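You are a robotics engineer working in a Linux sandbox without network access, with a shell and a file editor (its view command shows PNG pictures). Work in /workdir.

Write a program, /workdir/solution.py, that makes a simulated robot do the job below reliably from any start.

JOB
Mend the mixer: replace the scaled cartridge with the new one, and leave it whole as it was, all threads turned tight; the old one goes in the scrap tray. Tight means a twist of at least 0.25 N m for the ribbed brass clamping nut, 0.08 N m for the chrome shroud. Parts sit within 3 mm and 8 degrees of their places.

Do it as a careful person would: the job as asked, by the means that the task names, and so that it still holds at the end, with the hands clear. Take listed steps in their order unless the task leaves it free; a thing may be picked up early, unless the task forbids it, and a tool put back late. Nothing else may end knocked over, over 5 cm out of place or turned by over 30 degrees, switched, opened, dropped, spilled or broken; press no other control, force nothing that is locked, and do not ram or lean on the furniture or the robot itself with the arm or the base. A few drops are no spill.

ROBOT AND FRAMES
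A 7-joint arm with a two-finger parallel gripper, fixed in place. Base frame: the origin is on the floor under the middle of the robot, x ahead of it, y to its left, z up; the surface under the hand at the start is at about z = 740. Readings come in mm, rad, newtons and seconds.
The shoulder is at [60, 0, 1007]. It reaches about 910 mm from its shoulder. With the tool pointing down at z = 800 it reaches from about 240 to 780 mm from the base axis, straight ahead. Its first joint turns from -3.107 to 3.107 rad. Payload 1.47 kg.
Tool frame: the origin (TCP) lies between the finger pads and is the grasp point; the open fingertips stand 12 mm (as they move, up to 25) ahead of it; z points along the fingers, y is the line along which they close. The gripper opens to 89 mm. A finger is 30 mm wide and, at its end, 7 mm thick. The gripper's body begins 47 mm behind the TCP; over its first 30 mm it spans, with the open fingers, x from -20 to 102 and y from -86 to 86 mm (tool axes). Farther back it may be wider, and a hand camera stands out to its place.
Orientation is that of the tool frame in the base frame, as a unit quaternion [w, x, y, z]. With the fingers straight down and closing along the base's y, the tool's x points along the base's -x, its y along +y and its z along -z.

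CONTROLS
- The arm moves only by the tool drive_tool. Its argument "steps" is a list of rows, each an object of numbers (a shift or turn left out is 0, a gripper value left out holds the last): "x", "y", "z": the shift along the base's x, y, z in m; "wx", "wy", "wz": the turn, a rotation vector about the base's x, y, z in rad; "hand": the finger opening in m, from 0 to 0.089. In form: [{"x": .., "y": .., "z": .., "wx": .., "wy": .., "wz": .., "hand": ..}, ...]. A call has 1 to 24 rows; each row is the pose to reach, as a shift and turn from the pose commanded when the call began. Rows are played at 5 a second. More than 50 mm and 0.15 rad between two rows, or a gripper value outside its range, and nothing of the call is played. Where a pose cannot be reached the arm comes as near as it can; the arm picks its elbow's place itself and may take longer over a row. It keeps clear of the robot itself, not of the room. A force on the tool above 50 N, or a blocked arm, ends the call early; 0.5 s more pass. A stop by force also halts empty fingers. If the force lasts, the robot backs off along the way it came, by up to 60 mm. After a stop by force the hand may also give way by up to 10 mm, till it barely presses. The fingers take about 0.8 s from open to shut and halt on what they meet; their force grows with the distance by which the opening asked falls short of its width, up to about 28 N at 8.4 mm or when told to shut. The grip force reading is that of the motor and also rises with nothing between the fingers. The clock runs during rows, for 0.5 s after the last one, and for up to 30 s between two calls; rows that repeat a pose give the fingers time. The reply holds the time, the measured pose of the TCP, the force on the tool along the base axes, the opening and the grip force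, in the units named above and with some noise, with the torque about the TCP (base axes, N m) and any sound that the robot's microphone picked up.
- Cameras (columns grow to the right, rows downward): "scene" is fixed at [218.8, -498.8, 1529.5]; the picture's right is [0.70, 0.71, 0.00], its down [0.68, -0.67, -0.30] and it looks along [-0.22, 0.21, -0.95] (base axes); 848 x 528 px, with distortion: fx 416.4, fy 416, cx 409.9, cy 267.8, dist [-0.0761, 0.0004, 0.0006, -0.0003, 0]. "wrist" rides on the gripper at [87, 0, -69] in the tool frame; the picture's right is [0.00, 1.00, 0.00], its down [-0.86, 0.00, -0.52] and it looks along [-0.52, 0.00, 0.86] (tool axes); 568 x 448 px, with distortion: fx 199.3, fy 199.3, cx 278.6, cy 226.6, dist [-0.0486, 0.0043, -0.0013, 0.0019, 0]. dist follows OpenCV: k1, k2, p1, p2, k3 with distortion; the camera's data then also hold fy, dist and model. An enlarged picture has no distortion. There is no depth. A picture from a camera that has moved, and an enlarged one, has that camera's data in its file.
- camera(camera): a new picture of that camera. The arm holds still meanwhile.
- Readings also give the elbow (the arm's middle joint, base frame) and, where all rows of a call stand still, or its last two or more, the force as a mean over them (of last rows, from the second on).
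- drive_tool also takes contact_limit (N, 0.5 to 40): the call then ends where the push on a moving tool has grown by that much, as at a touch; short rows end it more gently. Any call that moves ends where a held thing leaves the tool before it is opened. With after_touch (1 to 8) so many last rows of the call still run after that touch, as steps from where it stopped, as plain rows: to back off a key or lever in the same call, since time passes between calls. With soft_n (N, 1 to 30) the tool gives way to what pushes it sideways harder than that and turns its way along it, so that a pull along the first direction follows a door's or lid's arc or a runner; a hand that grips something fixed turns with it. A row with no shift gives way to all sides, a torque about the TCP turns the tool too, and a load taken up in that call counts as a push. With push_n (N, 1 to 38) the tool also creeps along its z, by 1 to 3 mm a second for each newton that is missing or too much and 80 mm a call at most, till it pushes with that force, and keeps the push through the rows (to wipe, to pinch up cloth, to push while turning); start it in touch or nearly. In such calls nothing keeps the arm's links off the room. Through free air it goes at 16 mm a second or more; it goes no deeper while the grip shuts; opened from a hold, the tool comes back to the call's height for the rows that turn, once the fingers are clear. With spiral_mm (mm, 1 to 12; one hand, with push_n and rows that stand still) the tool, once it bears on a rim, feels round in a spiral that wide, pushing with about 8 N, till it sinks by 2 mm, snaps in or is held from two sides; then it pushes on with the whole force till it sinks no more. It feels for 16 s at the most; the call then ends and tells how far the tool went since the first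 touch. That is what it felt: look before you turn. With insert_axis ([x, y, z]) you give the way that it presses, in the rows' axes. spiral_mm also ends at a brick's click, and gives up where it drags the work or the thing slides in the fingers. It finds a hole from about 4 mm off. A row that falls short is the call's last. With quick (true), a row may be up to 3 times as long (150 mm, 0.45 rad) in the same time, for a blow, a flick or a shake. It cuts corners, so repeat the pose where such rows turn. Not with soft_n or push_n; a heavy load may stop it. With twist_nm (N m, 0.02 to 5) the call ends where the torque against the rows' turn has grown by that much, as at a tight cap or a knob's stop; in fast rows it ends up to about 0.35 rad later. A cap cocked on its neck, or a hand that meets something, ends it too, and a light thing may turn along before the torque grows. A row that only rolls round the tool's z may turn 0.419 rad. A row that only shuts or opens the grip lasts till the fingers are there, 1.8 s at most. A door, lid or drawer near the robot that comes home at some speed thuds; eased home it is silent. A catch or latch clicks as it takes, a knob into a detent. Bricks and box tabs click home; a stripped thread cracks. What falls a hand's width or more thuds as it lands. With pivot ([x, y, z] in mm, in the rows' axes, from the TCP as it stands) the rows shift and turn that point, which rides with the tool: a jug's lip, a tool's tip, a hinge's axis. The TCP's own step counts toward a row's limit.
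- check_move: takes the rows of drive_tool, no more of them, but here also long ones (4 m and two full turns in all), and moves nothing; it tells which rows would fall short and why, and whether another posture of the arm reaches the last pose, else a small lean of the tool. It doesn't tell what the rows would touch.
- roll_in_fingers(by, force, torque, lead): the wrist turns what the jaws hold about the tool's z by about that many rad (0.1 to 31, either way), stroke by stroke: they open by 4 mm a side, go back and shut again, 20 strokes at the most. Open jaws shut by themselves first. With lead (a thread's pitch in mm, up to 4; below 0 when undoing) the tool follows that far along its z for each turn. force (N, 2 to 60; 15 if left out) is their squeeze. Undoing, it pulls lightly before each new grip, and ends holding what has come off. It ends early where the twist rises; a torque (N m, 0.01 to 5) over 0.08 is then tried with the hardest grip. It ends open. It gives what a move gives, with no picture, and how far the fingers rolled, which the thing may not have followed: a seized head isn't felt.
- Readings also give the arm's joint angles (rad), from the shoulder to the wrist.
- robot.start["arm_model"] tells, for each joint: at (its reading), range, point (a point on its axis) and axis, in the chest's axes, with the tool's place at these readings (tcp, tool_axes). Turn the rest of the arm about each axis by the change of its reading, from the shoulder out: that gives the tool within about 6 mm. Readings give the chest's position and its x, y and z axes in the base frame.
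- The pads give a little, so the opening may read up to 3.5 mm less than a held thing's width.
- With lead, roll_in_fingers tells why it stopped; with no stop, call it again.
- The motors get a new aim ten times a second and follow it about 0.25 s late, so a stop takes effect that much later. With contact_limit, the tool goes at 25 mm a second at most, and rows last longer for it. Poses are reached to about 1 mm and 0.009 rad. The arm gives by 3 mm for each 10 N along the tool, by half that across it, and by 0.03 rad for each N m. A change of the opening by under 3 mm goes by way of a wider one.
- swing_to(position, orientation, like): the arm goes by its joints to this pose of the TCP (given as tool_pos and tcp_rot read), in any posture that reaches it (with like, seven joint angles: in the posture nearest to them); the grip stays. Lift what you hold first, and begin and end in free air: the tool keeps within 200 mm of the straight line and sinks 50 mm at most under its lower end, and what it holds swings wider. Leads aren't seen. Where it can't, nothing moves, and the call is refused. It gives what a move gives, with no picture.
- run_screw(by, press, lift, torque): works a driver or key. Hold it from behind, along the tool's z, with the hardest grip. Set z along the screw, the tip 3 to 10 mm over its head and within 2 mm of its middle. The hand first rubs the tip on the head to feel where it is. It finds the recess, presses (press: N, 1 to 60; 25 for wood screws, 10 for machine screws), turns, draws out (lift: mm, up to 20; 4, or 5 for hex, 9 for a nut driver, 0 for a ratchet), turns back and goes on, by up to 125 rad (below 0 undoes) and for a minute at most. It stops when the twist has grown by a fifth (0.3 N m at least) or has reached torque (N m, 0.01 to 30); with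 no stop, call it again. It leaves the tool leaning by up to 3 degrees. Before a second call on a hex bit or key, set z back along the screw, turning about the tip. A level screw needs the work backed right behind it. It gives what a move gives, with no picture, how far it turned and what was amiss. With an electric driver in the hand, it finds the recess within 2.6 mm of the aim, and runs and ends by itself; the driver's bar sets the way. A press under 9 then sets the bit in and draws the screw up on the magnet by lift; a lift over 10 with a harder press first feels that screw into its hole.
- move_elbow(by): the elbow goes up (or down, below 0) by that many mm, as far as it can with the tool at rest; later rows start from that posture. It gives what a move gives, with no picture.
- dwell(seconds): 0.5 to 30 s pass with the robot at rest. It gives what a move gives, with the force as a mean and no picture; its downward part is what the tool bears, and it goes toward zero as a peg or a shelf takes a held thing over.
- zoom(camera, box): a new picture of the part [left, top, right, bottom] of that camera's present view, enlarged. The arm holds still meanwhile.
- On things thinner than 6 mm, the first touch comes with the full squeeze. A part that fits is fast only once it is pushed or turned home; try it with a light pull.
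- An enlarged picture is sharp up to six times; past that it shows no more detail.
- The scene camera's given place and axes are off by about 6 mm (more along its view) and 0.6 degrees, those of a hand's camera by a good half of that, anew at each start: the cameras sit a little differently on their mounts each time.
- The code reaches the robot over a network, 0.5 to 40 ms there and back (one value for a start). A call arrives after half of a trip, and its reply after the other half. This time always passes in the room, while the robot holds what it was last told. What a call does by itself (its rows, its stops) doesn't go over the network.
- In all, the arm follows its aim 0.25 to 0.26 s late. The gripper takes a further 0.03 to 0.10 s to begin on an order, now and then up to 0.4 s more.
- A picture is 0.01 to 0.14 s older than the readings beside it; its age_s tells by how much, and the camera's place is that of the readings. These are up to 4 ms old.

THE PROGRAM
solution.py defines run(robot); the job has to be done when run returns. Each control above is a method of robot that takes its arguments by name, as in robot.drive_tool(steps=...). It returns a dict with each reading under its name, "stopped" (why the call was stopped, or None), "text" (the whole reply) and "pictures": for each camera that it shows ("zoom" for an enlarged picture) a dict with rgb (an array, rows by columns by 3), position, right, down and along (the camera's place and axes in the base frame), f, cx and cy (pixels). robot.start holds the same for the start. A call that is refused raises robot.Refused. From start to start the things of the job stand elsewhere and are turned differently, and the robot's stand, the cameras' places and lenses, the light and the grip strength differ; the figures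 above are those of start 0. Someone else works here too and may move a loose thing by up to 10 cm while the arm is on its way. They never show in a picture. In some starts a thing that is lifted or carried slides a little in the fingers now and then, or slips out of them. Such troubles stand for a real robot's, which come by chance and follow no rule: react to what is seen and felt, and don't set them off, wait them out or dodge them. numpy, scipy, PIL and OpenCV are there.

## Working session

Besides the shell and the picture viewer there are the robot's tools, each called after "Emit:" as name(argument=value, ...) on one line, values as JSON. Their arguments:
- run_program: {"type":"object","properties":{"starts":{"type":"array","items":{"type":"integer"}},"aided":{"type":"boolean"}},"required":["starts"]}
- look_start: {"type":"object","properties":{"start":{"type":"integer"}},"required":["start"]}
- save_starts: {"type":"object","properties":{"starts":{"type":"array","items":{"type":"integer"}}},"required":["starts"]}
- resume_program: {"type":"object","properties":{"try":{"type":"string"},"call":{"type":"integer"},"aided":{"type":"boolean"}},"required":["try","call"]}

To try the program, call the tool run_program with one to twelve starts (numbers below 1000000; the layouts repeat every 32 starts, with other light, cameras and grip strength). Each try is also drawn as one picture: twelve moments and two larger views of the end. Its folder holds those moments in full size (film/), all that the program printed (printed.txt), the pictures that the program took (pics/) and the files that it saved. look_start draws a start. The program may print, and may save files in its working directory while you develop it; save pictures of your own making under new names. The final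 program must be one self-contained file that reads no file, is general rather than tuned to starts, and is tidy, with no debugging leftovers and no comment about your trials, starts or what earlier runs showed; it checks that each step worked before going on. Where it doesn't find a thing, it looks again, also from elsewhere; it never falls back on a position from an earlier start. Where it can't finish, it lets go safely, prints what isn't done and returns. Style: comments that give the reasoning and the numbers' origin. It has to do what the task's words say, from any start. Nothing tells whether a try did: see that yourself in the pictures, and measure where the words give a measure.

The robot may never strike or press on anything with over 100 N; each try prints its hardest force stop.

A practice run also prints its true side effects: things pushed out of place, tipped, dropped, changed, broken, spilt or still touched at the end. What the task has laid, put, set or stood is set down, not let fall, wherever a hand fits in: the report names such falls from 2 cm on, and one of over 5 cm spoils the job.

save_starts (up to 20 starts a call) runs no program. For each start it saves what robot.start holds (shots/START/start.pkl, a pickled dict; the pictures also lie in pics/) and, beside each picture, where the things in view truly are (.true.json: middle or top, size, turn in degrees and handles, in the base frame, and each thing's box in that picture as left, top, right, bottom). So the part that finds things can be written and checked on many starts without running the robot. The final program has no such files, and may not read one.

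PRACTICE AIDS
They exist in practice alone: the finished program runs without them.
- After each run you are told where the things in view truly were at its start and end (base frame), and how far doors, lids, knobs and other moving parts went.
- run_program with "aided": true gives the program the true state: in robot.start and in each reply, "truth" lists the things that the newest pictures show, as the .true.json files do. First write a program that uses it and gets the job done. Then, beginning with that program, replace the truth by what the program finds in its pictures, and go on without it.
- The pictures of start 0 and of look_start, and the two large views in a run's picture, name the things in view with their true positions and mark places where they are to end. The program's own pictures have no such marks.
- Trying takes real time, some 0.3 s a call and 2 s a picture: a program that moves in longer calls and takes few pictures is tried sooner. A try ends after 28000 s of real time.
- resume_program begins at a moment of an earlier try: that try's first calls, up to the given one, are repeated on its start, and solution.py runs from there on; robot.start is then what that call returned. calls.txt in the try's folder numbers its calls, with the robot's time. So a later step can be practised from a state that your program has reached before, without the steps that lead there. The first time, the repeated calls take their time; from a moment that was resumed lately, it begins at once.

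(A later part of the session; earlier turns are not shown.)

```bash
cd /workdir && ls && wc -l src/*
```

```text
__pycache__
aid1.py
aidlib.py
build.sh
data
dev
devlib.py
dv.py
e1.py
ed.py
exp.py
keep.sh
lay.py
lay2.py
lg.sh
mont.py
o1.txt
o2.txt
o8.txt
pics
pl.py
reach.py
runs
shots
show.sh
solution.py
src
src_033
start0
survey.py
t1.py
t10.py
t11.py
t12.py
t13.py
t14.py
t15.py
t16.py
t17.py
t18.py
t19.py
t2.py
t20.py
t21.py
t22.py
t23.py
t24.py
t25.py
t26.py
t27.py
t28.py
t29.py
t3.py
t30.py
t31.py
t32.py
t33.py
t34.py
t35.py
t36.py
t37.py
t38.py
t4.py
t40.py
t41.py
t42.py
t43.py
t44.py
t45.py
t46.py
t47.py
t47b.py
t48.py
t49.py
t5.py
t50.py
t51.py
t52.py
t53.py
t6.py
t7.py
t8.py
t9.py
tq.py
v
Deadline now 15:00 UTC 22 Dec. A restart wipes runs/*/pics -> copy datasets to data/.
Rivets fitted: (63,33) z 746.55, residual 0.06mm, but plate pose differs 1-2mm/0.3deg from truth at random per start (cause not known yet).
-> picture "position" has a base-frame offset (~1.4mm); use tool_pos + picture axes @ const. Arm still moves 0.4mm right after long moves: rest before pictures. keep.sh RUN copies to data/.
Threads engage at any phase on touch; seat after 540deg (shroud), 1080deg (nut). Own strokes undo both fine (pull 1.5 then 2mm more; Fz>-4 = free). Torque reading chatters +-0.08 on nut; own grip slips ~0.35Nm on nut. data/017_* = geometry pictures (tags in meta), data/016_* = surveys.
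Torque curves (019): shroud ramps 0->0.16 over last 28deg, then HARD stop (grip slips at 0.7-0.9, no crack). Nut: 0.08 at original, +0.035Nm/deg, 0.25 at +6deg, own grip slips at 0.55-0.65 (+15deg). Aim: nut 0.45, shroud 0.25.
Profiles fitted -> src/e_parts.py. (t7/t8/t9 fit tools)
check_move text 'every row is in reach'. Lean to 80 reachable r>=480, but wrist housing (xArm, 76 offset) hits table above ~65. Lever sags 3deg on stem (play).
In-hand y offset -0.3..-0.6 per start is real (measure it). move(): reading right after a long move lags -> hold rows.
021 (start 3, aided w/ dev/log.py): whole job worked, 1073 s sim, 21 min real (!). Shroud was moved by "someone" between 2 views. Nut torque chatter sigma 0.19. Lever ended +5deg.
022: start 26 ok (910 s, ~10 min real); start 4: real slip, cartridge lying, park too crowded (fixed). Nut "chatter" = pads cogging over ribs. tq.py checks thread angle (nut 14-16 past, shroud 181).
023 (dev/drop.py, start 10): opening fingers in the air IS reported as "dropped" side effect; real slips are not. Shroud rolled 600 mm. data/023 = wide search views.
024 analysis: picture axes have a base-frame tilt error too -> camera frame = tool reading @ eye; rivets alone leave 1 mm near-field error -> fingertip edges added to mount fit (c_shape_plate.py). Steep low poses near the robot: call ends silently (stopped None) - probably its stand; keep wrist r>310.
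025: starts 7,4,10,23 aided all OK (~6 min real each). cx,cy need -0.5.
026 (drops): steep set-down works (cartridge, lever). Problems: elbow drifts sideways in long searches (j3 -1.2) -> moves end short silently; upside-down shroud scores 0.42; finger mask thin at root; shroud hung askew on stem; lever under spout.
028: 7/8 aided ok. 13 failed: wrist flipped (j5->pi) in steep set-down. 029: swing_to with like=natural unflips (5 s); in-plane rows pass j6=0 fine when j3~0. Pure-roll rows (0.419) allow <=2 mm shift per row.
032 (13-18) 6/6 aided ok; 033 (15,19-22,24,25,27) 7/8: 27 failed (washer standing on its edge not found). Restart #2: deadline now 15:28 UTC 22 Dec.
034: on-edge rings, too_low check on mixer, spiral repeat, unscrew rise check (src_033 = before).
034 (27,1,5,28-31) 7/7 aided ok, 3.5 min real each.
035 (7 dev drops each; 27,5,13,2): 3 of 28 drops ended in a crowd (no grip; rams at 52-67 N), 1 off table, lever leaning on rivet hard to find. Real slips: 11 in 41 runs, none landed <100 mm from axis.
  102 src/a_base.py
  164 src/b_view.py
  205 src/c_shape.py
   73 src/c_shape_plate.py
  201 src/d_arm.py
  177 src/e_parts.py
  370 src/f_find.py
  420 src/g_job.py
 1712 total
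```

```bash
cd /workdir && cat src/a_base.py src/d_arm.py
```

```text
import contextlib
import math

import cv2
import numpy as np
from scipy import ndimage, optimize
from scipy.spatial import cKDTree
from scipy.spatial.transform import Rotation

# Lengths are in mm, angles in rad, places in the base frame.
SHOULDER = np.array([60.0, 0.0])
TABLE = 740.0
UP = np.array([0.0, 0.0, 1.0])
STILL = np.zeros(3)


class Trouble(Exception):
    """A step did not work out."""


class Refusal(Trouble):
    """The robot would not do a call, and nothing has moved."""


class Lost(Trouble):
    """A thing is nowhere to be seen, so there is no use in trying again."""


def wrap(angle, period=2 * math.pi):
    return (angle + period / 2) % period - period / 2


def unit(angle):
    return np.array([math.cos(angle), math.sin(angle)])


def bearing(vector):
    return math.atan2(vector[1], vector[0])


def at(xy, z):
    return np.array([xy[0], xy[1], z], float)


def length(vector):
    return float(np.linalg.norm(vector))


def turned(rotvec):
    return Rotation.from_rotvec(rotvec).as_matrix()


def rotvec_of(matrix):
    return Rotation.from_matrix(matrix).as_rotvec()


class Pose:
    """A frame: its origin and, as columns, its axes."""

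    def __init__(self, origin, axes=np.eye(3)):
        self.origin, self.axes = np.array(origin, float), axes

    @classmethod
    def upright(cls, xy, z, yaw=0.0):
        return cls(at(xy, z), turned(UP * yaw))

    def __matmul__(self, other):
        return Pose(self.place(other.origin), self.axes @ other.axes)

    def inverse(self):
        return Pose(-self.origin @ self.axes, self.axes.T)

    def place(self, points):
        return points @ self.axes.T + self.origin

    def local(self, points):
        return (points - self.origin) @ self.axes

    def moved(self, shift, turn=STILL):
        """Shifted, and turned about its own origin, along the outer axes."""
        return Pose(self.origin + shift, turned(turn) @ self.axes)

    def lifted(self, by):
        return self.moved(UP * by)

    @property
    def xy(self):
        return self.origin[:2]

    @property
    def z(self):
        return self.origin[2]

    @property
    def yaw(self):
        return bearing(self.axes[:, 0])

    @property
    def tilt(self):
        return math.acos(min(1.0, abs(self.axes[2, 2])))


# ---------------------------------------------------------------- the arm

def hand_at(xy, z, heading, pitch=0.0):
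    """The tool with its fingers down and its camera side towards `heading`, then tipped
    about the closing line so that the camera side rises by `pitch`."""
    return Pose(at(xy, z), turned(UP * heading) @ np.diag([1.0, -1.0, -1.0]) @ turned([0, pitch, 0]))


def outward(xy):
    return bearing(xy - SHOULDER)


def roll_of(tool):
    """The angle of the last joint, which ends at 3.05 to either side."""
    return wrap(outward(tool.xy) - tool.yaw)


def wrist_of(tool):
    """By the arm's model the wrist lies 247 behind the TCP and 76 off the tool's axis, towards the robot."""
    out, ahead = at(unit(outward(tool.xy)), 0), tool.axes[:, 2]
    aside = out - (out @ ahead) * ahead
    return tool.origin - 247 * ahead - 76 * aside / length(aside)


def posture(tool):
    """The joint angles that reach a pose with the elbow up and the wrist the right way over. By the arm's
    model upper arm and forearm are 298 and 351 long, and stand 0.177 and 0.222 off their joints' axes."""
    wrist = wrist_of(tool) - at(SHOULDER, 1007)
    far, lean = min(length(wrist), 648), math.atan2(length(wrist[:2]), wrist[2])
    upper = lean - math.acos((298 ** 2 + far ** 2 - 351 ** 2) / (2 * 298 * far)) - 0.177
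    fore = lean + math.acos((351 ** 2 + far ** 2 - 298 ** 2) / (2 * 351 * far)) + 0.222
    pitch = math.atan2(tool.axes[:2, 2] @ unit(bearing(wrist)), -tool.axes[2, 2])
    return np.array([bearing(wrist), upper, 0, fore - upper, 0, math.pi - fore - pitch, roll_of(tool)])


def stretch(tool):
    """Above 0 the pose is too far: the straight arm holds the wrist 644 from the shoulder, and 7 are kept in hand."""
    return length(wrist_of(tool) - at(SHOULDER, 1007)) - 637


def reachable(tool):
    """The arm also keeps a low wrist off its own stand, a plate of 300 x 350 about [10, 45]."""
    wrist = wrist_of(tool)
    off_stand = wrist[2] > 890 or length(np.maximum(np.abs(wrist[:2] - [10, 45]) - [150, 175], 0)) > 100
    return off_stand and stretch(tool) <= 0 and length(tool.xy - SHOULDER) > 240 and abs(roll_of(tool)) < 2.85


def within_reach(tool):
    """The pose, drawn in or pushed out as far as the arm needs it."""
    out = at(unit(outward(tool.xy)), 0)
    tool = tool.moved(out * max(0.0, 270 - length(tool.xy - SHOULDER)))
    while stretch(tool) > 0 and length(tool.xy - SHOULDER) > 300:
        tool = tool.moved(-out * max(stretch(tool), 1.0))
    return tool


def way(start, goal, roll, step=45):
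    """Poses a row apart from start to goal, on an arc round the shoulder that keeps away from the robot."""
    radii = length(start.xy - SHOULDER), length(goal.xy - SHOULDER)
    swing = wrap(outward(goal.xy) - outward(start.xy))
    turn = wrap(goal.yaw - start.yaw)
    # The last joint ends short of half a turn to either side: go the long way round if need be.
    if abs(roll + swing - turn) > math.pi and abs(turn) > 0.1:
        turn -= math.copysign(2 * math.pi, turn)
    tip = rotvec_of(turned(-UP * turn) @ goal.axes @ start.axes.T)
    if abs(turn) + length(tip) < 0.005:
        # Any turn lands anew with an error of this size, a mere shift does better.
        turn, tip = 0.0, STILL

    def pose(t):
        xy = SHOULDER + np.interp(t, [0, 1], radii) * unit(outward(start.xy) + t * swing)
        return Pose(at(xy, start.z + t * (goal.z - start.z)), turned(UP * turn * t) @ turned(tip * t) @ start.axes)

    distance = math.hypot(radii[1] - radii[0], swing * max(radii), goal.z - start.z)
    # Eased at both ends, the middle rows are a quarter longer than the mean; a row may turn 0.15.
    count = max(1, math.ceil(1.25 * max(distance / step, (abs(turn) + length(tip)) / 0.14)))
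    times = np.arange(count + 1) / count
    return [pose(t) for t in times - np.sin(2 * math.pi * times) / (8 * math.pi)]


class Arm:
    """The robot's calls in mm and poses, with the newest readings."""

    # The arm creeps on after a move; after two more rows its readings and pictures agree.
    LINGER = 2

    def __init__(self, robot):
        self.robot = robot
        self.mount = np.zeros(6)
        self.read(robot.start)
        self.lens = robot.start["pictures"]["wrist"]
        self.eye = self.tool.inverse() @ camera_frame(self.lens)

    def read(self, reply):
        w, x, y, z = reply["tcp_rot"]
        self.tool = Pose(reply["tool_pos"], Rotation.from_quat([x, y, z, w]).as_matrix())
        self.force = np.array(reply.get("mean force", reply["ft_force"]), float)
        self.twist = reply["ft_torque"][2]
        self.opening = reply["opening"]
        self.joints = np.array(reply["joint angles"])
        self.roll = self.joints[6]
        self.stopped = reply["stopped"] or ""

    def call(self, control, **arguments):
        try:
            return getattr(self.robot, control)(**arguments)
        except self.robot.Refused as refusal:
            raise Refusal(f"{control} was refused: {refusal}")

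    def act(self, control, **arguments):
        self.read(self.call(control, **arguments))
        if "held thing" in self.stopped:
            raise Trouble("the part slipped out of the fingers")

    def play(self, rows, opening=None, **options):
        """Rows of (shift, turn), both counted from where the call begins."""
        steps = [dict(zip(("x", "y", "z", "wx", "wy", "wz"), map(float, (*(shift / 1000), *turn))))
                 for shift, turn in rows]
        if opening is not None:
            for step in steps:
                step["hand"] = float(np.clip(opening, 0, 89)) / 1000
        self.act("drive_tool", steps=steps, **options)

    def swing(self, goal, like):
        """By the joints. It only sets the posture right, so the job goes on where it cannot be done."""
        x, y, z, w = Rotation.from_matrix(goal.axes).as_quat().tolist()
        with contextlib.suppress(Refusal):
            self.act("swing_to", position=goal.origin.tolist(), orientation=[w, x, y, z], like=like.tolist())

    def raise_elbow(self, within=0.45):
        """Each move swivels the elbow a little to one side, till the reach and the last joint's angle
        differ from the model's. Swung back by 0.35 at a time, the tool strays by 5 mm at most.
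        False where that does not help, for the shoulder or the wrist has turned over."""
        tool, swivel = self.tool, math.pi / 2
        while within < abs(self.joints[2]) < swivel - 0.05 and abs(self.joints[4]) < math.pi / 2:
            swivel = abs(self.joints[2])
            change = (posture(tool) - self.joints) * [1, 1, 1, 1, 1, 1, 0]
            self.swing(tool, self.joints + change * min(1.0, 0.35 / np.abs(change).max()))
        return abs(self.joints[2]) < 0.8 and abs(self.joints[4]) < math.pi / 2

    def rest(self, rows=2, opening=None, **options):
        """Rows that stand still: they give the fingers time and the force as a mean."""
        self.play([(STILL, STILL)] * rows, opening, **options)

    def shift(self, by, step=40, **options):
        count = max(1, math.ceil(length(by) / step))
        self.play([(by * min(k / count, 1), STILL) for k in range(1, count + 1 + self.LINGER)], **options)

    def feel(self, by, newtons, step=5):
        """Goes at 25 mm/s or less; true if it touched something on the way."""
        calls = math.ceil(length(by) / (22 * step))
        for _ in range(calls):
            self.shift(by / calls, step, contact_limit=newtons)
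            if self.stopped:
                return True
        return False

    def move(self, goal, opening=None, step=45):
        path = way(self.tool, goal, self.roll, step)
        path += path[-1:] * self.LINGER
        for k in range(0, len(path) - 1, 24):
            base = path[k]
            self.play([(p.origin - base.origin, rotvec_of(p.axes @ base.axes.T)) for p in path[k + 1:k + 25]], opening)
            if self.stopped:
                raise Trouble(f"the arm was stopped: {self.stopped}")
        # A row that falls short ends a call without a stop.
        if length(goal.origin - self.tool.origin) > 20:
            raise Trouble("the arm fell short")

    def settle(self, goal, within=0.8):
        """To a near pose. A move lands within about 0.7 mm and 0.009 rad; a few corrections halve that."""
        for _ in range(2):
            if length(rotvec_of(goal.axes @ self.tool.axes.T)) > 0.02 * within:
                self.move(goal)
        for _ in range(3):
            if length(goal.origin - self.tool.origin) > within:
                self.shift(goal.origin - self.tool.origin)
        if length(goal.origin - self.tool.origin) > 3:
            raise Trouble("the arm does not reach the place")

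    def view(self, picture):
        # The frame given with a picture has an error that does not turn with the hand; the tool's has none.
        return View(picture, self.tool @ self.eye, self.mount, self.tool, self.opening)

    def look(self):
        return self.view(self.call("camera", camera="wrist")["pictures"]["wrist"])

    def zoom(self, points):
        """An enlarged picture that holds the points; six times is the most that is sharp."""
        camera = Camera(self.lens, self.tool @ self.eye, self.mount)
        size = np.array([camera.width, camera.height])
        pixels = camera.project(points)
        pixels = np.clip(pixels[pixels[:, 0] > -1e3], 0, size)
        if not len(pixels):
            return self.look()
        half = size / 2 * np.clip(np.max(np.ptp(pixels, axis=0) / size), 1 / 6, 0.99)
        middle = np.clip((pixels.min(0) + pixels.max(0)) / 2, half, size - half)
        box = [int(v) for v in (*(middle - half), *(middle + half))]
        return self.view(self.call("zoom", camera="wrist", box=box)["pictures"]["zoom"])
```

```bash
cd /workdir && cat src/g_job.py
```

```text
# ---------------------------------------------------------------- the job

PITCH = 1.5
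# A stroke rolls the last joint from -STROKE to STROKE or back, short of its ends at 3.05.
STROKE = 2.6
# A part that is caught on an edge stays 10 mm short of its place or more, one on top of its thread 5 at most.
CAUGHT = 7.5
# Tipped any farther, the wrist would come within 30 mm of the table.
STEEPEST = math.radians(63)
# The finger's half width: a tipped finger reaches lower by its corner.
FINGER = 15.0


class Mender:
    def __init__(self, robot):
        self.arm, self.bench = Arm(robot), Bench()
        self.pilot = Pilot(self.arm, self.bench)
        self.finder = Finder(self.pilot)
        # Tool poses that could not be reached, for something unseen was in the way.
        self.blocked = []

    # -------- taking and setting down

    def grips(self, part):
        """(cost, tool pose, width) for each way to take the part as it rests. One that does not
        stand is taken with the camera side low, so that tipping the hand turns it by a quarter."""
        pose, shape = part.pose, part.shape
        axis = pose.axes[:, 2]
        headings = outward(pose.xy) + np.arange(-11, 12) * math.pi / 12
        width = part.width
        if part.lying:
            headings = bearing(axis) + np.array([0, math.pi])
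            width = 35 if shape is CARTRIDGE else width
        elif shape is LEVER:
            # Standing, it is held across the handle; turned over, along it, which lets it tip onto its edge.
            headings = pose.yaw + np.array([0, math.pi]) + (0 if part.upright else math.pi / 2)
        for heading in headings:
            for pitch in np.radians(np.arange(0 if part.upright else -25, 41, 5)):
                ahead = hand_at(pose.xy, 0, heading, pitch).axes[:, 2]
                corner = FINGER * abs(math.sin(pitch))
                if part.upright:
                    tips = pose.place(UP * (part.bite + corner))
                    cost = pitch
                elif part.lying:
                    tips = pose.place(UP * part.waist) + 7 * ahead
                    cost = pitch + (0 if axis[:2] @ unit(heading) > 0 else 3)
                else:
                    tips = pose.place(UP * (shape.height - 8 - corner))
                    cost = pitch
                tool = hand_at(tips[:2], tips[2], heading, pitch).moved(-tips_ahead(width) * ahead)
                if reachable(tool):
                    yield cost, tool, width

    def pick(self, part, for_seat=False):
        """Takes the part, in a way that leaves the hand room and, if so wished, lets it go on to its seat."""
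        arm, bench = self.arm, self.bench
        on_mixer = bench.on_mixer(part)
        obstacles = bench.obstacles(but=part)
        if on_mixer:
            obstacles = obstacles[np.linalg.norm(obstacles[:, :2] - bench.mixer.xy, axis=1) > 45]
        choices = []
        for cost, tool, width in self.grips(part):
            spread = min(width + 16, 89)
            cost += max(0, 12 - hand_gap(tool, spread, obstacles)) + 0.02 * abs(roll_of(tool) - arm.roll)
            # Where the fingers have met something before, they had better close along another line.
            cost += sum(2 * (tool.axes[:, 1] @ other.axes[:, 1]) ** 2
                        for other in self.blocked if length(tool.origin - other.origin) < 15)
            if for_seat:
                cost += 0 if reachable(bench.seat(part) @ part.pose.inverse() @ tool) else 1
            choices.append((cost, tool, width, spread))
        if not choices:
            raise Lost(f"the {part.name} is out of reach")
        _, tool, width, spread = min(choices, key=lambda choice: choice[0])
        top = max(part.pose.place(part.shape.cloud)[:, 2].max(), STEM_TOP if on_mixer else 0)
        above = self.backed_off(tool, max(top + 8, FREE), spread)
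        self.pilot.go(above, spread)
        arm.settle(above, 2)
        if arm.feel(tool.origin - arm.tool.origin, 5):
            self.blocked.append(tool)
            raise Trouble(f"the fingers met something on their way to the {part.name}")
        arm.settle(tool)
        self.close(width, part)
        bench.held, bench.grip, bench.held_width = part, arm.tool.inverse() @ part.pose, width

    def backed_off(self, tool, level, opening):
        """The pose above `tool` at which hand and load are at `level`; a far one is drawn in along the fingers."""
        above = self.pilot.raised(tool, level, opening)
        if stretch(above) > 0:
            above = tool.moved(tool.axes[:, 2] * (above.z - tool.z) / tool.axes[2, 2])
        return within_reach(above)

    def close(self, width, part):
        self.arm.rest(2, 0)
        self.check_width(width, part)

    def check_width(self, width, part):
        """Pads and ribs make the reading differ by about 1 mm; anything else in the fingers differs more."""
        if abs(self.arm.opening - width) > 2.5:
            raise Trouble(f"the fingers do not hold the {part.name}")

    def rise(self, level):
        """Straight up till hand and load are at `level`, without tearing at anything."""
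        above = self.backed_off(self.arm.tool, level, self.arm.opening)
        if self.arm.feel(above.origin - self.arm.tool.origin, 15):
            raise Trouble("something holds the hand down")

    def lift(self):
        bench = self.bench
        bench.held.pose = self.arm.tool @ bench.grip
        self.rise(HOVER if bench.on_mixer(bench.held) else FREE)
        self.check_width(bench.held_width, bench.held)

    def release(self):
        """Opens, notes where the part was left, and takes the hand up and away from it."""
        arm, bench = self.arm, self.bench
        part = bench.held
        part.pose, bench.held = arm.tool @ bench.grip, None
        arm.rest(2, min(arm.opening + 14, 89))
        if arm.tool.tilt > 0.8:
            arm.shift(-35 * arm.tool.axes[:, 2], step=8)
        top = part.pose.place(part.shape.cloud)[:, 2].max()
        arm.move(self.backed_off(arm.tool, max(top + 10, HOVER if bench.on_mixer(part) else FREE), arm.opening), step=25)

    def landing(self, xy, floor, heading, pitch):
        """The tool pose that has the held part's middle over xy and brings it, or a finger, down on `floor`."""
        bench = self.bench
        tool = hand_at(xy, 0, heading, pitch)
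        middle = (tool @ bench.grip).place(bench.held.shape.middle)
        return tool.moved(at(xy - middle[:2], floor - bench.lowest(tool, self.arm.opening)))

    def set_down(self, tool):
        """Lowers the held part till it is felt to stand, and lets go."""
        arm = self.arm
        self.pilot.go(self.backed_off(tool, FREE, arm.opening))
        self.check_width(self.bench.held_width, self.bench.held)
        # A part that has slid in the fingers touches up to 12 mm early; anything higher is an obstacle.
        if arm.feel(tool.lifted(12).origin - arm.tool.origin, 4) or not arm.feel(-22 * UP, 2.5, step=2):
            # The jolt of a part that slips out may feel like a touch.
            self.check_width(self.bench.held_width, self.bench.held)
            self.blocked.append(tool)
            raise Trouble(f"the {self.bench.held.name} did not touch down where it should")
        self.release()

    def lean_of_load(self):
        """By how much the hand must tip to have the held part stand upright."""
        axis = self.bench.grip.axes[:, 2]
        return wrap(math.atan2(axis[0], -axis[2]) - 2) + 2

    def park(self):
        """Sets the held part down on free table near the mixer, as nearly upright as the hand can tip.
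        What lacks up to 20 degrees falls into place; one that is upside down gets there in two goes."""
        bench = self.bench
        pitch, stands = self.lean_of_load(), True
        while pitch > STEEPEST + 0.35:
            pitch, stands = pitch - math.pi / 2, False
        pitch = min(pitch, STEEPEST)
        obstacles = bench.obstacles()
        tree = cKDTree(obstacles[obstacles[:, 2] < FREE, :2])
        # Parts stay 70 clear of the table's front edge.
        spots = bench.table.place(grid([480, 160, 0], 20) - [0, 110, 0])[:, :2]
        choices = []
        for xy in spots:
            # Up to 590 the hand can come back to the part, even tipped back for another go.
            if not 350 < length(xy - SHOULDER) < 590:
                continue
            if tree.query(xy)[0] < 45 or any(length(xy - other.xy) < 80 for other in self.blocked):
                continue
            for turn in ([0] if abs(pitch) > 0.2 else [-math.pi / 2, math.pi / 2]):
                tool = self.landing(xy, TABLE, outward(xy) + turn, pitch)
                # 55 round it lets the fingers back in from any side; for another go the hand's body needs room too.
                gap = tree.query((tool @ bench.grip).place(bench.held.shape.cloud)[:, :2])[0].min()
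                lack = max(0, (55 if stands else 130) - gap)
                lack += 2 * max(0, 20 - hand_gap(tool, self.arm.opening + 14, obstacles))
                cost = 20 * lack + abs(length(xy - bench.mixer.xy) - 150) + 5 * abs(roll_of(tool) - self.arm.roll)
                if reachable(tool):
                    choices.append((cost, tool))
        if not choices:
            raise Trouble("there is no free place on the table")
        self.set_down(min(choices, key=lambda choice: choice[0])[1])

    # -------- threads

    def turn(self, angle, step=0.4, rise=0.0, **options):
        """Rolls about the mixer's axis, above 0 undoing, and follows the thread's pitch."""
        count = math.ceil(abs(angle) / step)
        angles = [angle * min(k / count, 1) for k in range(1, count + 1 + Arm.LINGER)]
        self.arm.play([(UP * (rise + PITCH * a / (2 * math.pi)), UP * a) for a in angles], **options)

    def regrip(self, part, roll):
        """Opens, rolls the last joint to `roll` and grips again, square on the axis."""
        arm, bench = self.arm, self.bench
        bench.held, part.pose = None, bench.seat(part)
        place = part.pose.place(UP * (part.bite + tips_ahead(part.width)))
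        # A row may roll by 0.419 if it shifts by no more than 2 mm.
        count = math.ceil(max(abs(arm.roll - roll) / 0.4, length(place - arm.tool.origin) / 2)) + 1
        shares = np.minimum(np.arange(count + 1 + Arm.LINGER) / count, 1)
        arm.play([(t * (place - arm.tool.origin), t * UP * (arm.roll - roll)) for t in shares], part.width + 12)
        arm.settle(hand_at(place, place[2], arm.tool.yaw))
        self.close(part.width, part)
        bench.held, bench.grip = part, arm.tool.inverse() @ part.pose

    def unscrew(self, part):
        """The shroud has 1.5 turns of thread and the nut 3, and a stroke makes 0.8."""
        arm = self.arm
        part.tightened = False
        for _ in range(8):
            # 1.2 mm of stretch is a pull of 3 N, which lifts the part off the end of its thread.
            self.turn(max(arm.roll + STROKE, 0.1), rise=1.2)
            # On its thread it does not give at all. Where it binds at the thread's end, it takes a harder pull.
            height = arm.tool.z
            arm.feel(8 * UP, 4 if abs(arm.twist) < 0.25 else 12, step=1)
            if not arm.stopped or arm.tool.z > height + 2.5:
                return
            self.regrip(part, STROKE)
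        raise Trouble(f"the {part.name} does not come off its thread")

    def screw_down(self, part):
        for _ in range(9):
            self.regrip(part, -STROKE)
            # It is pressed on by 1 mm, 3 N. In rows of 0.15 the turn ends 10 degrees after
            # the twist has risen, which both threads bear.
            for press in (1.0, 0.0):
                self.turn(0.1 - STROKE, step=0.15, rise=-press, twist_nm=0.5 * part.twist)
                if self.arm.stopped:
                    if self.tighten(part):
                        return
                    break
        raise Trouble(f"the {part.name} does not get tight")

    def tighten(self, part):
        """Turns on by 2 degrees at a time till the thread has borne the twist in two readings, or half as much
        again in one: they rise and fall as the pads slip over the ribs. For a weak grip 0.85 of the aim will do,
        which is still over what the job asks."""
        twists = [0.0]
        for count in range(18):
            self.turn(-0.035)
            twists = sorted(twists + [self.arm.twist])
            if max(twists[-2], twists[-1] / 1.5) > part.twist * (1 if count < 12 else 0.85):
                part.tightened = True
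                break
        return part.tightened

    # -------- onto and off the mixer

    def on_thread(self, part):
        return part.twist > 0 and self.bench.on_mixer(part) and part.pose.z < part.seat + CAUGHT

    def draw_off(self, part):
        self.pick(part)
        if self.on_thread(part):
            self.unscrew(part)
        self.lift()

    def insert(self):
        """Lowers the held part into its place, or onto the top of its thread."""
        arm, bench = self.arm, self.bench
        part = bench.held
        seat = bench.seat(part)
        if part.key is None:
            # A round part keeps the turn it had, unless the last joint cannot give it.
            seat = seat if reachable(seat @ bench.grip.inverse()) else seat @ Pose.upright([0, 0], 0, math.pi)

        def holding(z, shift=STILL, turn=0.0):
            return Pose.upright(seat.xy + shift[:2], z, seat.yaw + turn) @ bench.grip.inverse()

        def short():
            return (arm.tool @ bench.grip).z - part.seat

        # The fits have under 1 mm of play. The spiral's 8 N would tip a thin ring
        # in the fingers, so that is tried a little to each side instead.
        for attempt, turn in enumerate((0.0, 0.05, -0.05, 0.0, 0.1, -0.1)):
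            shift = at(unit(2.4 * attempt), 0) * 0.8 * (part.thin and attempt > 0)
            turn *= part.key is not None
            self.pilot.go(holding(HOVER))
            self.finder.look_in_hand()
            arm.settle(holding(HOVER, shift, turn), 0.5)
            touched = arm.feel(holding(part.entry, shift, turn).origin - arm.tool.origin, 3)
            arm.settle(holding(part.seat + short() + 2 * touched, shift, turn), 0.35)
            if not arm.feel(-8 * UP, 3, step=1):
                arm.feel(-(short() + 4) * UP, 3, step=2.5)
            # The spiral's time may run out while a long part is still sliding down.
            was_short = math.inf
            while CAUGHT < short() < was_short - 15 and not part.thin:
                was_short = short()
                arm.rest(3, push_n=10, spiral_mm=3)
            if short() < CAUGHT:
                break
            self.lift()
        else:
            raise Trouble(f"the {part.name} does not go on")
        if part.key is not None:
            # Cartridge and lever are a push fit.
            arm.rest(3, push_n=15)
        part.pose = arm.tool @ bench.grip

    def in_place(self, part):
        """Within 2.5 mm and 7 degrees, where the job allows 3 and 8; and tight if it has a thread."""
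        off = self.bench.seat(part).inverse() @ part.pose
        turn = 0.0 if part.key is None else abs(off.yaw)
        return length(off.origin) < 2.5 and max(off.tilt, turn) < 0.122 and (part.tightened or not part.twist)

    # -------- the steps; each call does what is due as things stand, and tells whether the step is done

    def take_off(self, part, fresh):
        if not fresh:
            self.finder.find(part)
        if self.bench.on_mixer(part):
            self.draw_off(part)
            self.finder.look_in_hand()
            self.park()
        return True

    def scrap(self, part, fresh):
        bench = self.bench
        if not (fresh and bench.on_mixer(part)):
            self.finder.find(part)
            self.finder.find_tray()
            if bench.in_tray(part):
                return True
        self.draw_off(part)
        self.finder.find_tray()
        self.finder.look_in_hand()
        obstacles = bench.obstacles()
        level = wrap(self.lean_of_load(), math.pi / 2)
        # It need not stand, so the hand may tip as far as a distant tray needs it.
        tools = [(pitch, self.landing(bench.tray.xy, TRAY_FLOOR, outward(bench.tray.xy) + turn, level + pitch))
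                 for turn in np.arange(-5, 6) * math.pi / 6 for pitch in np.radians(np.arange(0, 46, 5))]
        choices = [(pitch + max(0, 12 - hand_gap(tool, self.arm.opening + 14, obstacles))
                    + 0.02 * abs(roll_of(tool) - self.arm.roll), tool) for pitch, tool in tools if reachable(tool)]
        if not choices:
            raise Lost("the scrap tray is out of reach")
        self.set_down(min(choices, key=lambda choice: choice[0])[1])
        return False

    def put_on(self, part, fresh):
        bench = self.bench
        self.finder.find(part)
        if self.in_place(part):
            return True
        if not bench.on_mixer(part):
            self.pick(part, for_seat=True)
            self.lift()
        elif self.on_thread(part) and not part.tightened:
            self.pick(part)
            self.screw_down(part)
            self.release()
            return False
        else:
            self.draw_off(part)
        at_seat = bench.seat(part) @ bench.grip.inverse()
        if not bench.grip.tilt < 0.15 or bench.grip.axes[2, 2] > 0 or not (part.key is None or reachable(at_seat)):
            self.finder.look_in_hand()
            self.park()
            return False
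        self.insert()
        if part.twist:
            self.screw_down(part)
        self.release()
        return False

    def still_holds(self):
        """Whether there is still something in the fingers; notes where the part is, or was last."""
        arm, bench = self.arm, self.bench
        if bench.held:
            bench.held.pose = arm.tool @ bench.grip
            # What has fallen needs a moment to come to rest, and the fingers to shut on nothing.
            with contextlib.suppress(Trouble):
                arm.rest(8, 0)
            bench.held, bench.held_width = bench.held if arm.opening > 3 else None, arm.opening
        return bench.held is not None

    def free_hand(self):
        """After a trouble: sets down what is still held, at worst right below, and takes the hand up."""
        arm, bench = self.arm, self.bench
        with contextlib.suppress(Trouble):
            if self.still_holds():
                self.lift()
                self.park()
        with contextlib.suppress(Trouble):
            if self.still_holds():
                arm.feel(UP * (TABLE - 5 - bench.lowest(arm.tool, arm.opening)), 3)
                bench.held.pose = arm.tool @ bench.grip
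        bench.held = None
        with contextlib.suppress(Trouble):
            arm.rest(2, min(arm.opening + 14, 89))
            self.rise(HOVER if bench.mixer and length(arm.tool.xy - bench.mixer.xy) < 60 else FREE)

    def see_through(self, step, part):
        """Standing a fallen part up takes up to three goes, so fourteen leave room for several troubles."""
        for attempt in range(14):
            try:
                if step(part, attempt == 0):
                    return
            except Lost:
                raise
            except Trouble as trouble:
                print(f"{part.name}: {trouble}")
                self.free_hand()
        raise Trouble("it did not work in fourteen goes")

    def mend(self):
        bench = self.bench
        steps = [(f"take off the {part.name}", self.take_off, part) for part in bench.cover]
        steps.append((f"put the {bench.old.name} in the scrap tray", self.scrap, bench.old))
        steps += [(f"fit the {part.name}", self.put_on, part) for part in [bench.new] + bench.cover[::-1]]
        steps.append((f"check that the {bench.old.name} is in the tray", self.scrap, bench.old))
        try:
            self.finder.survey()
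            while steps:
                self.see_through(*steps[0][1:])
                steps.pop(0)
            self.pilot.go(self.pilot.lookout(bench.mixer.xy - 150 * unit(outward(bench.mixer.xy)), 1000, self.arm.tool.yaw), 89)
            print("The mixer is mended.")
        except Trouble as trouble:
            self.free_hand()
            print(f"Stopped: {trouble}. Not done: {'; '.join(step[0] for step in steps)}.")


def run(robot):
    Mender(robot).mend()
```

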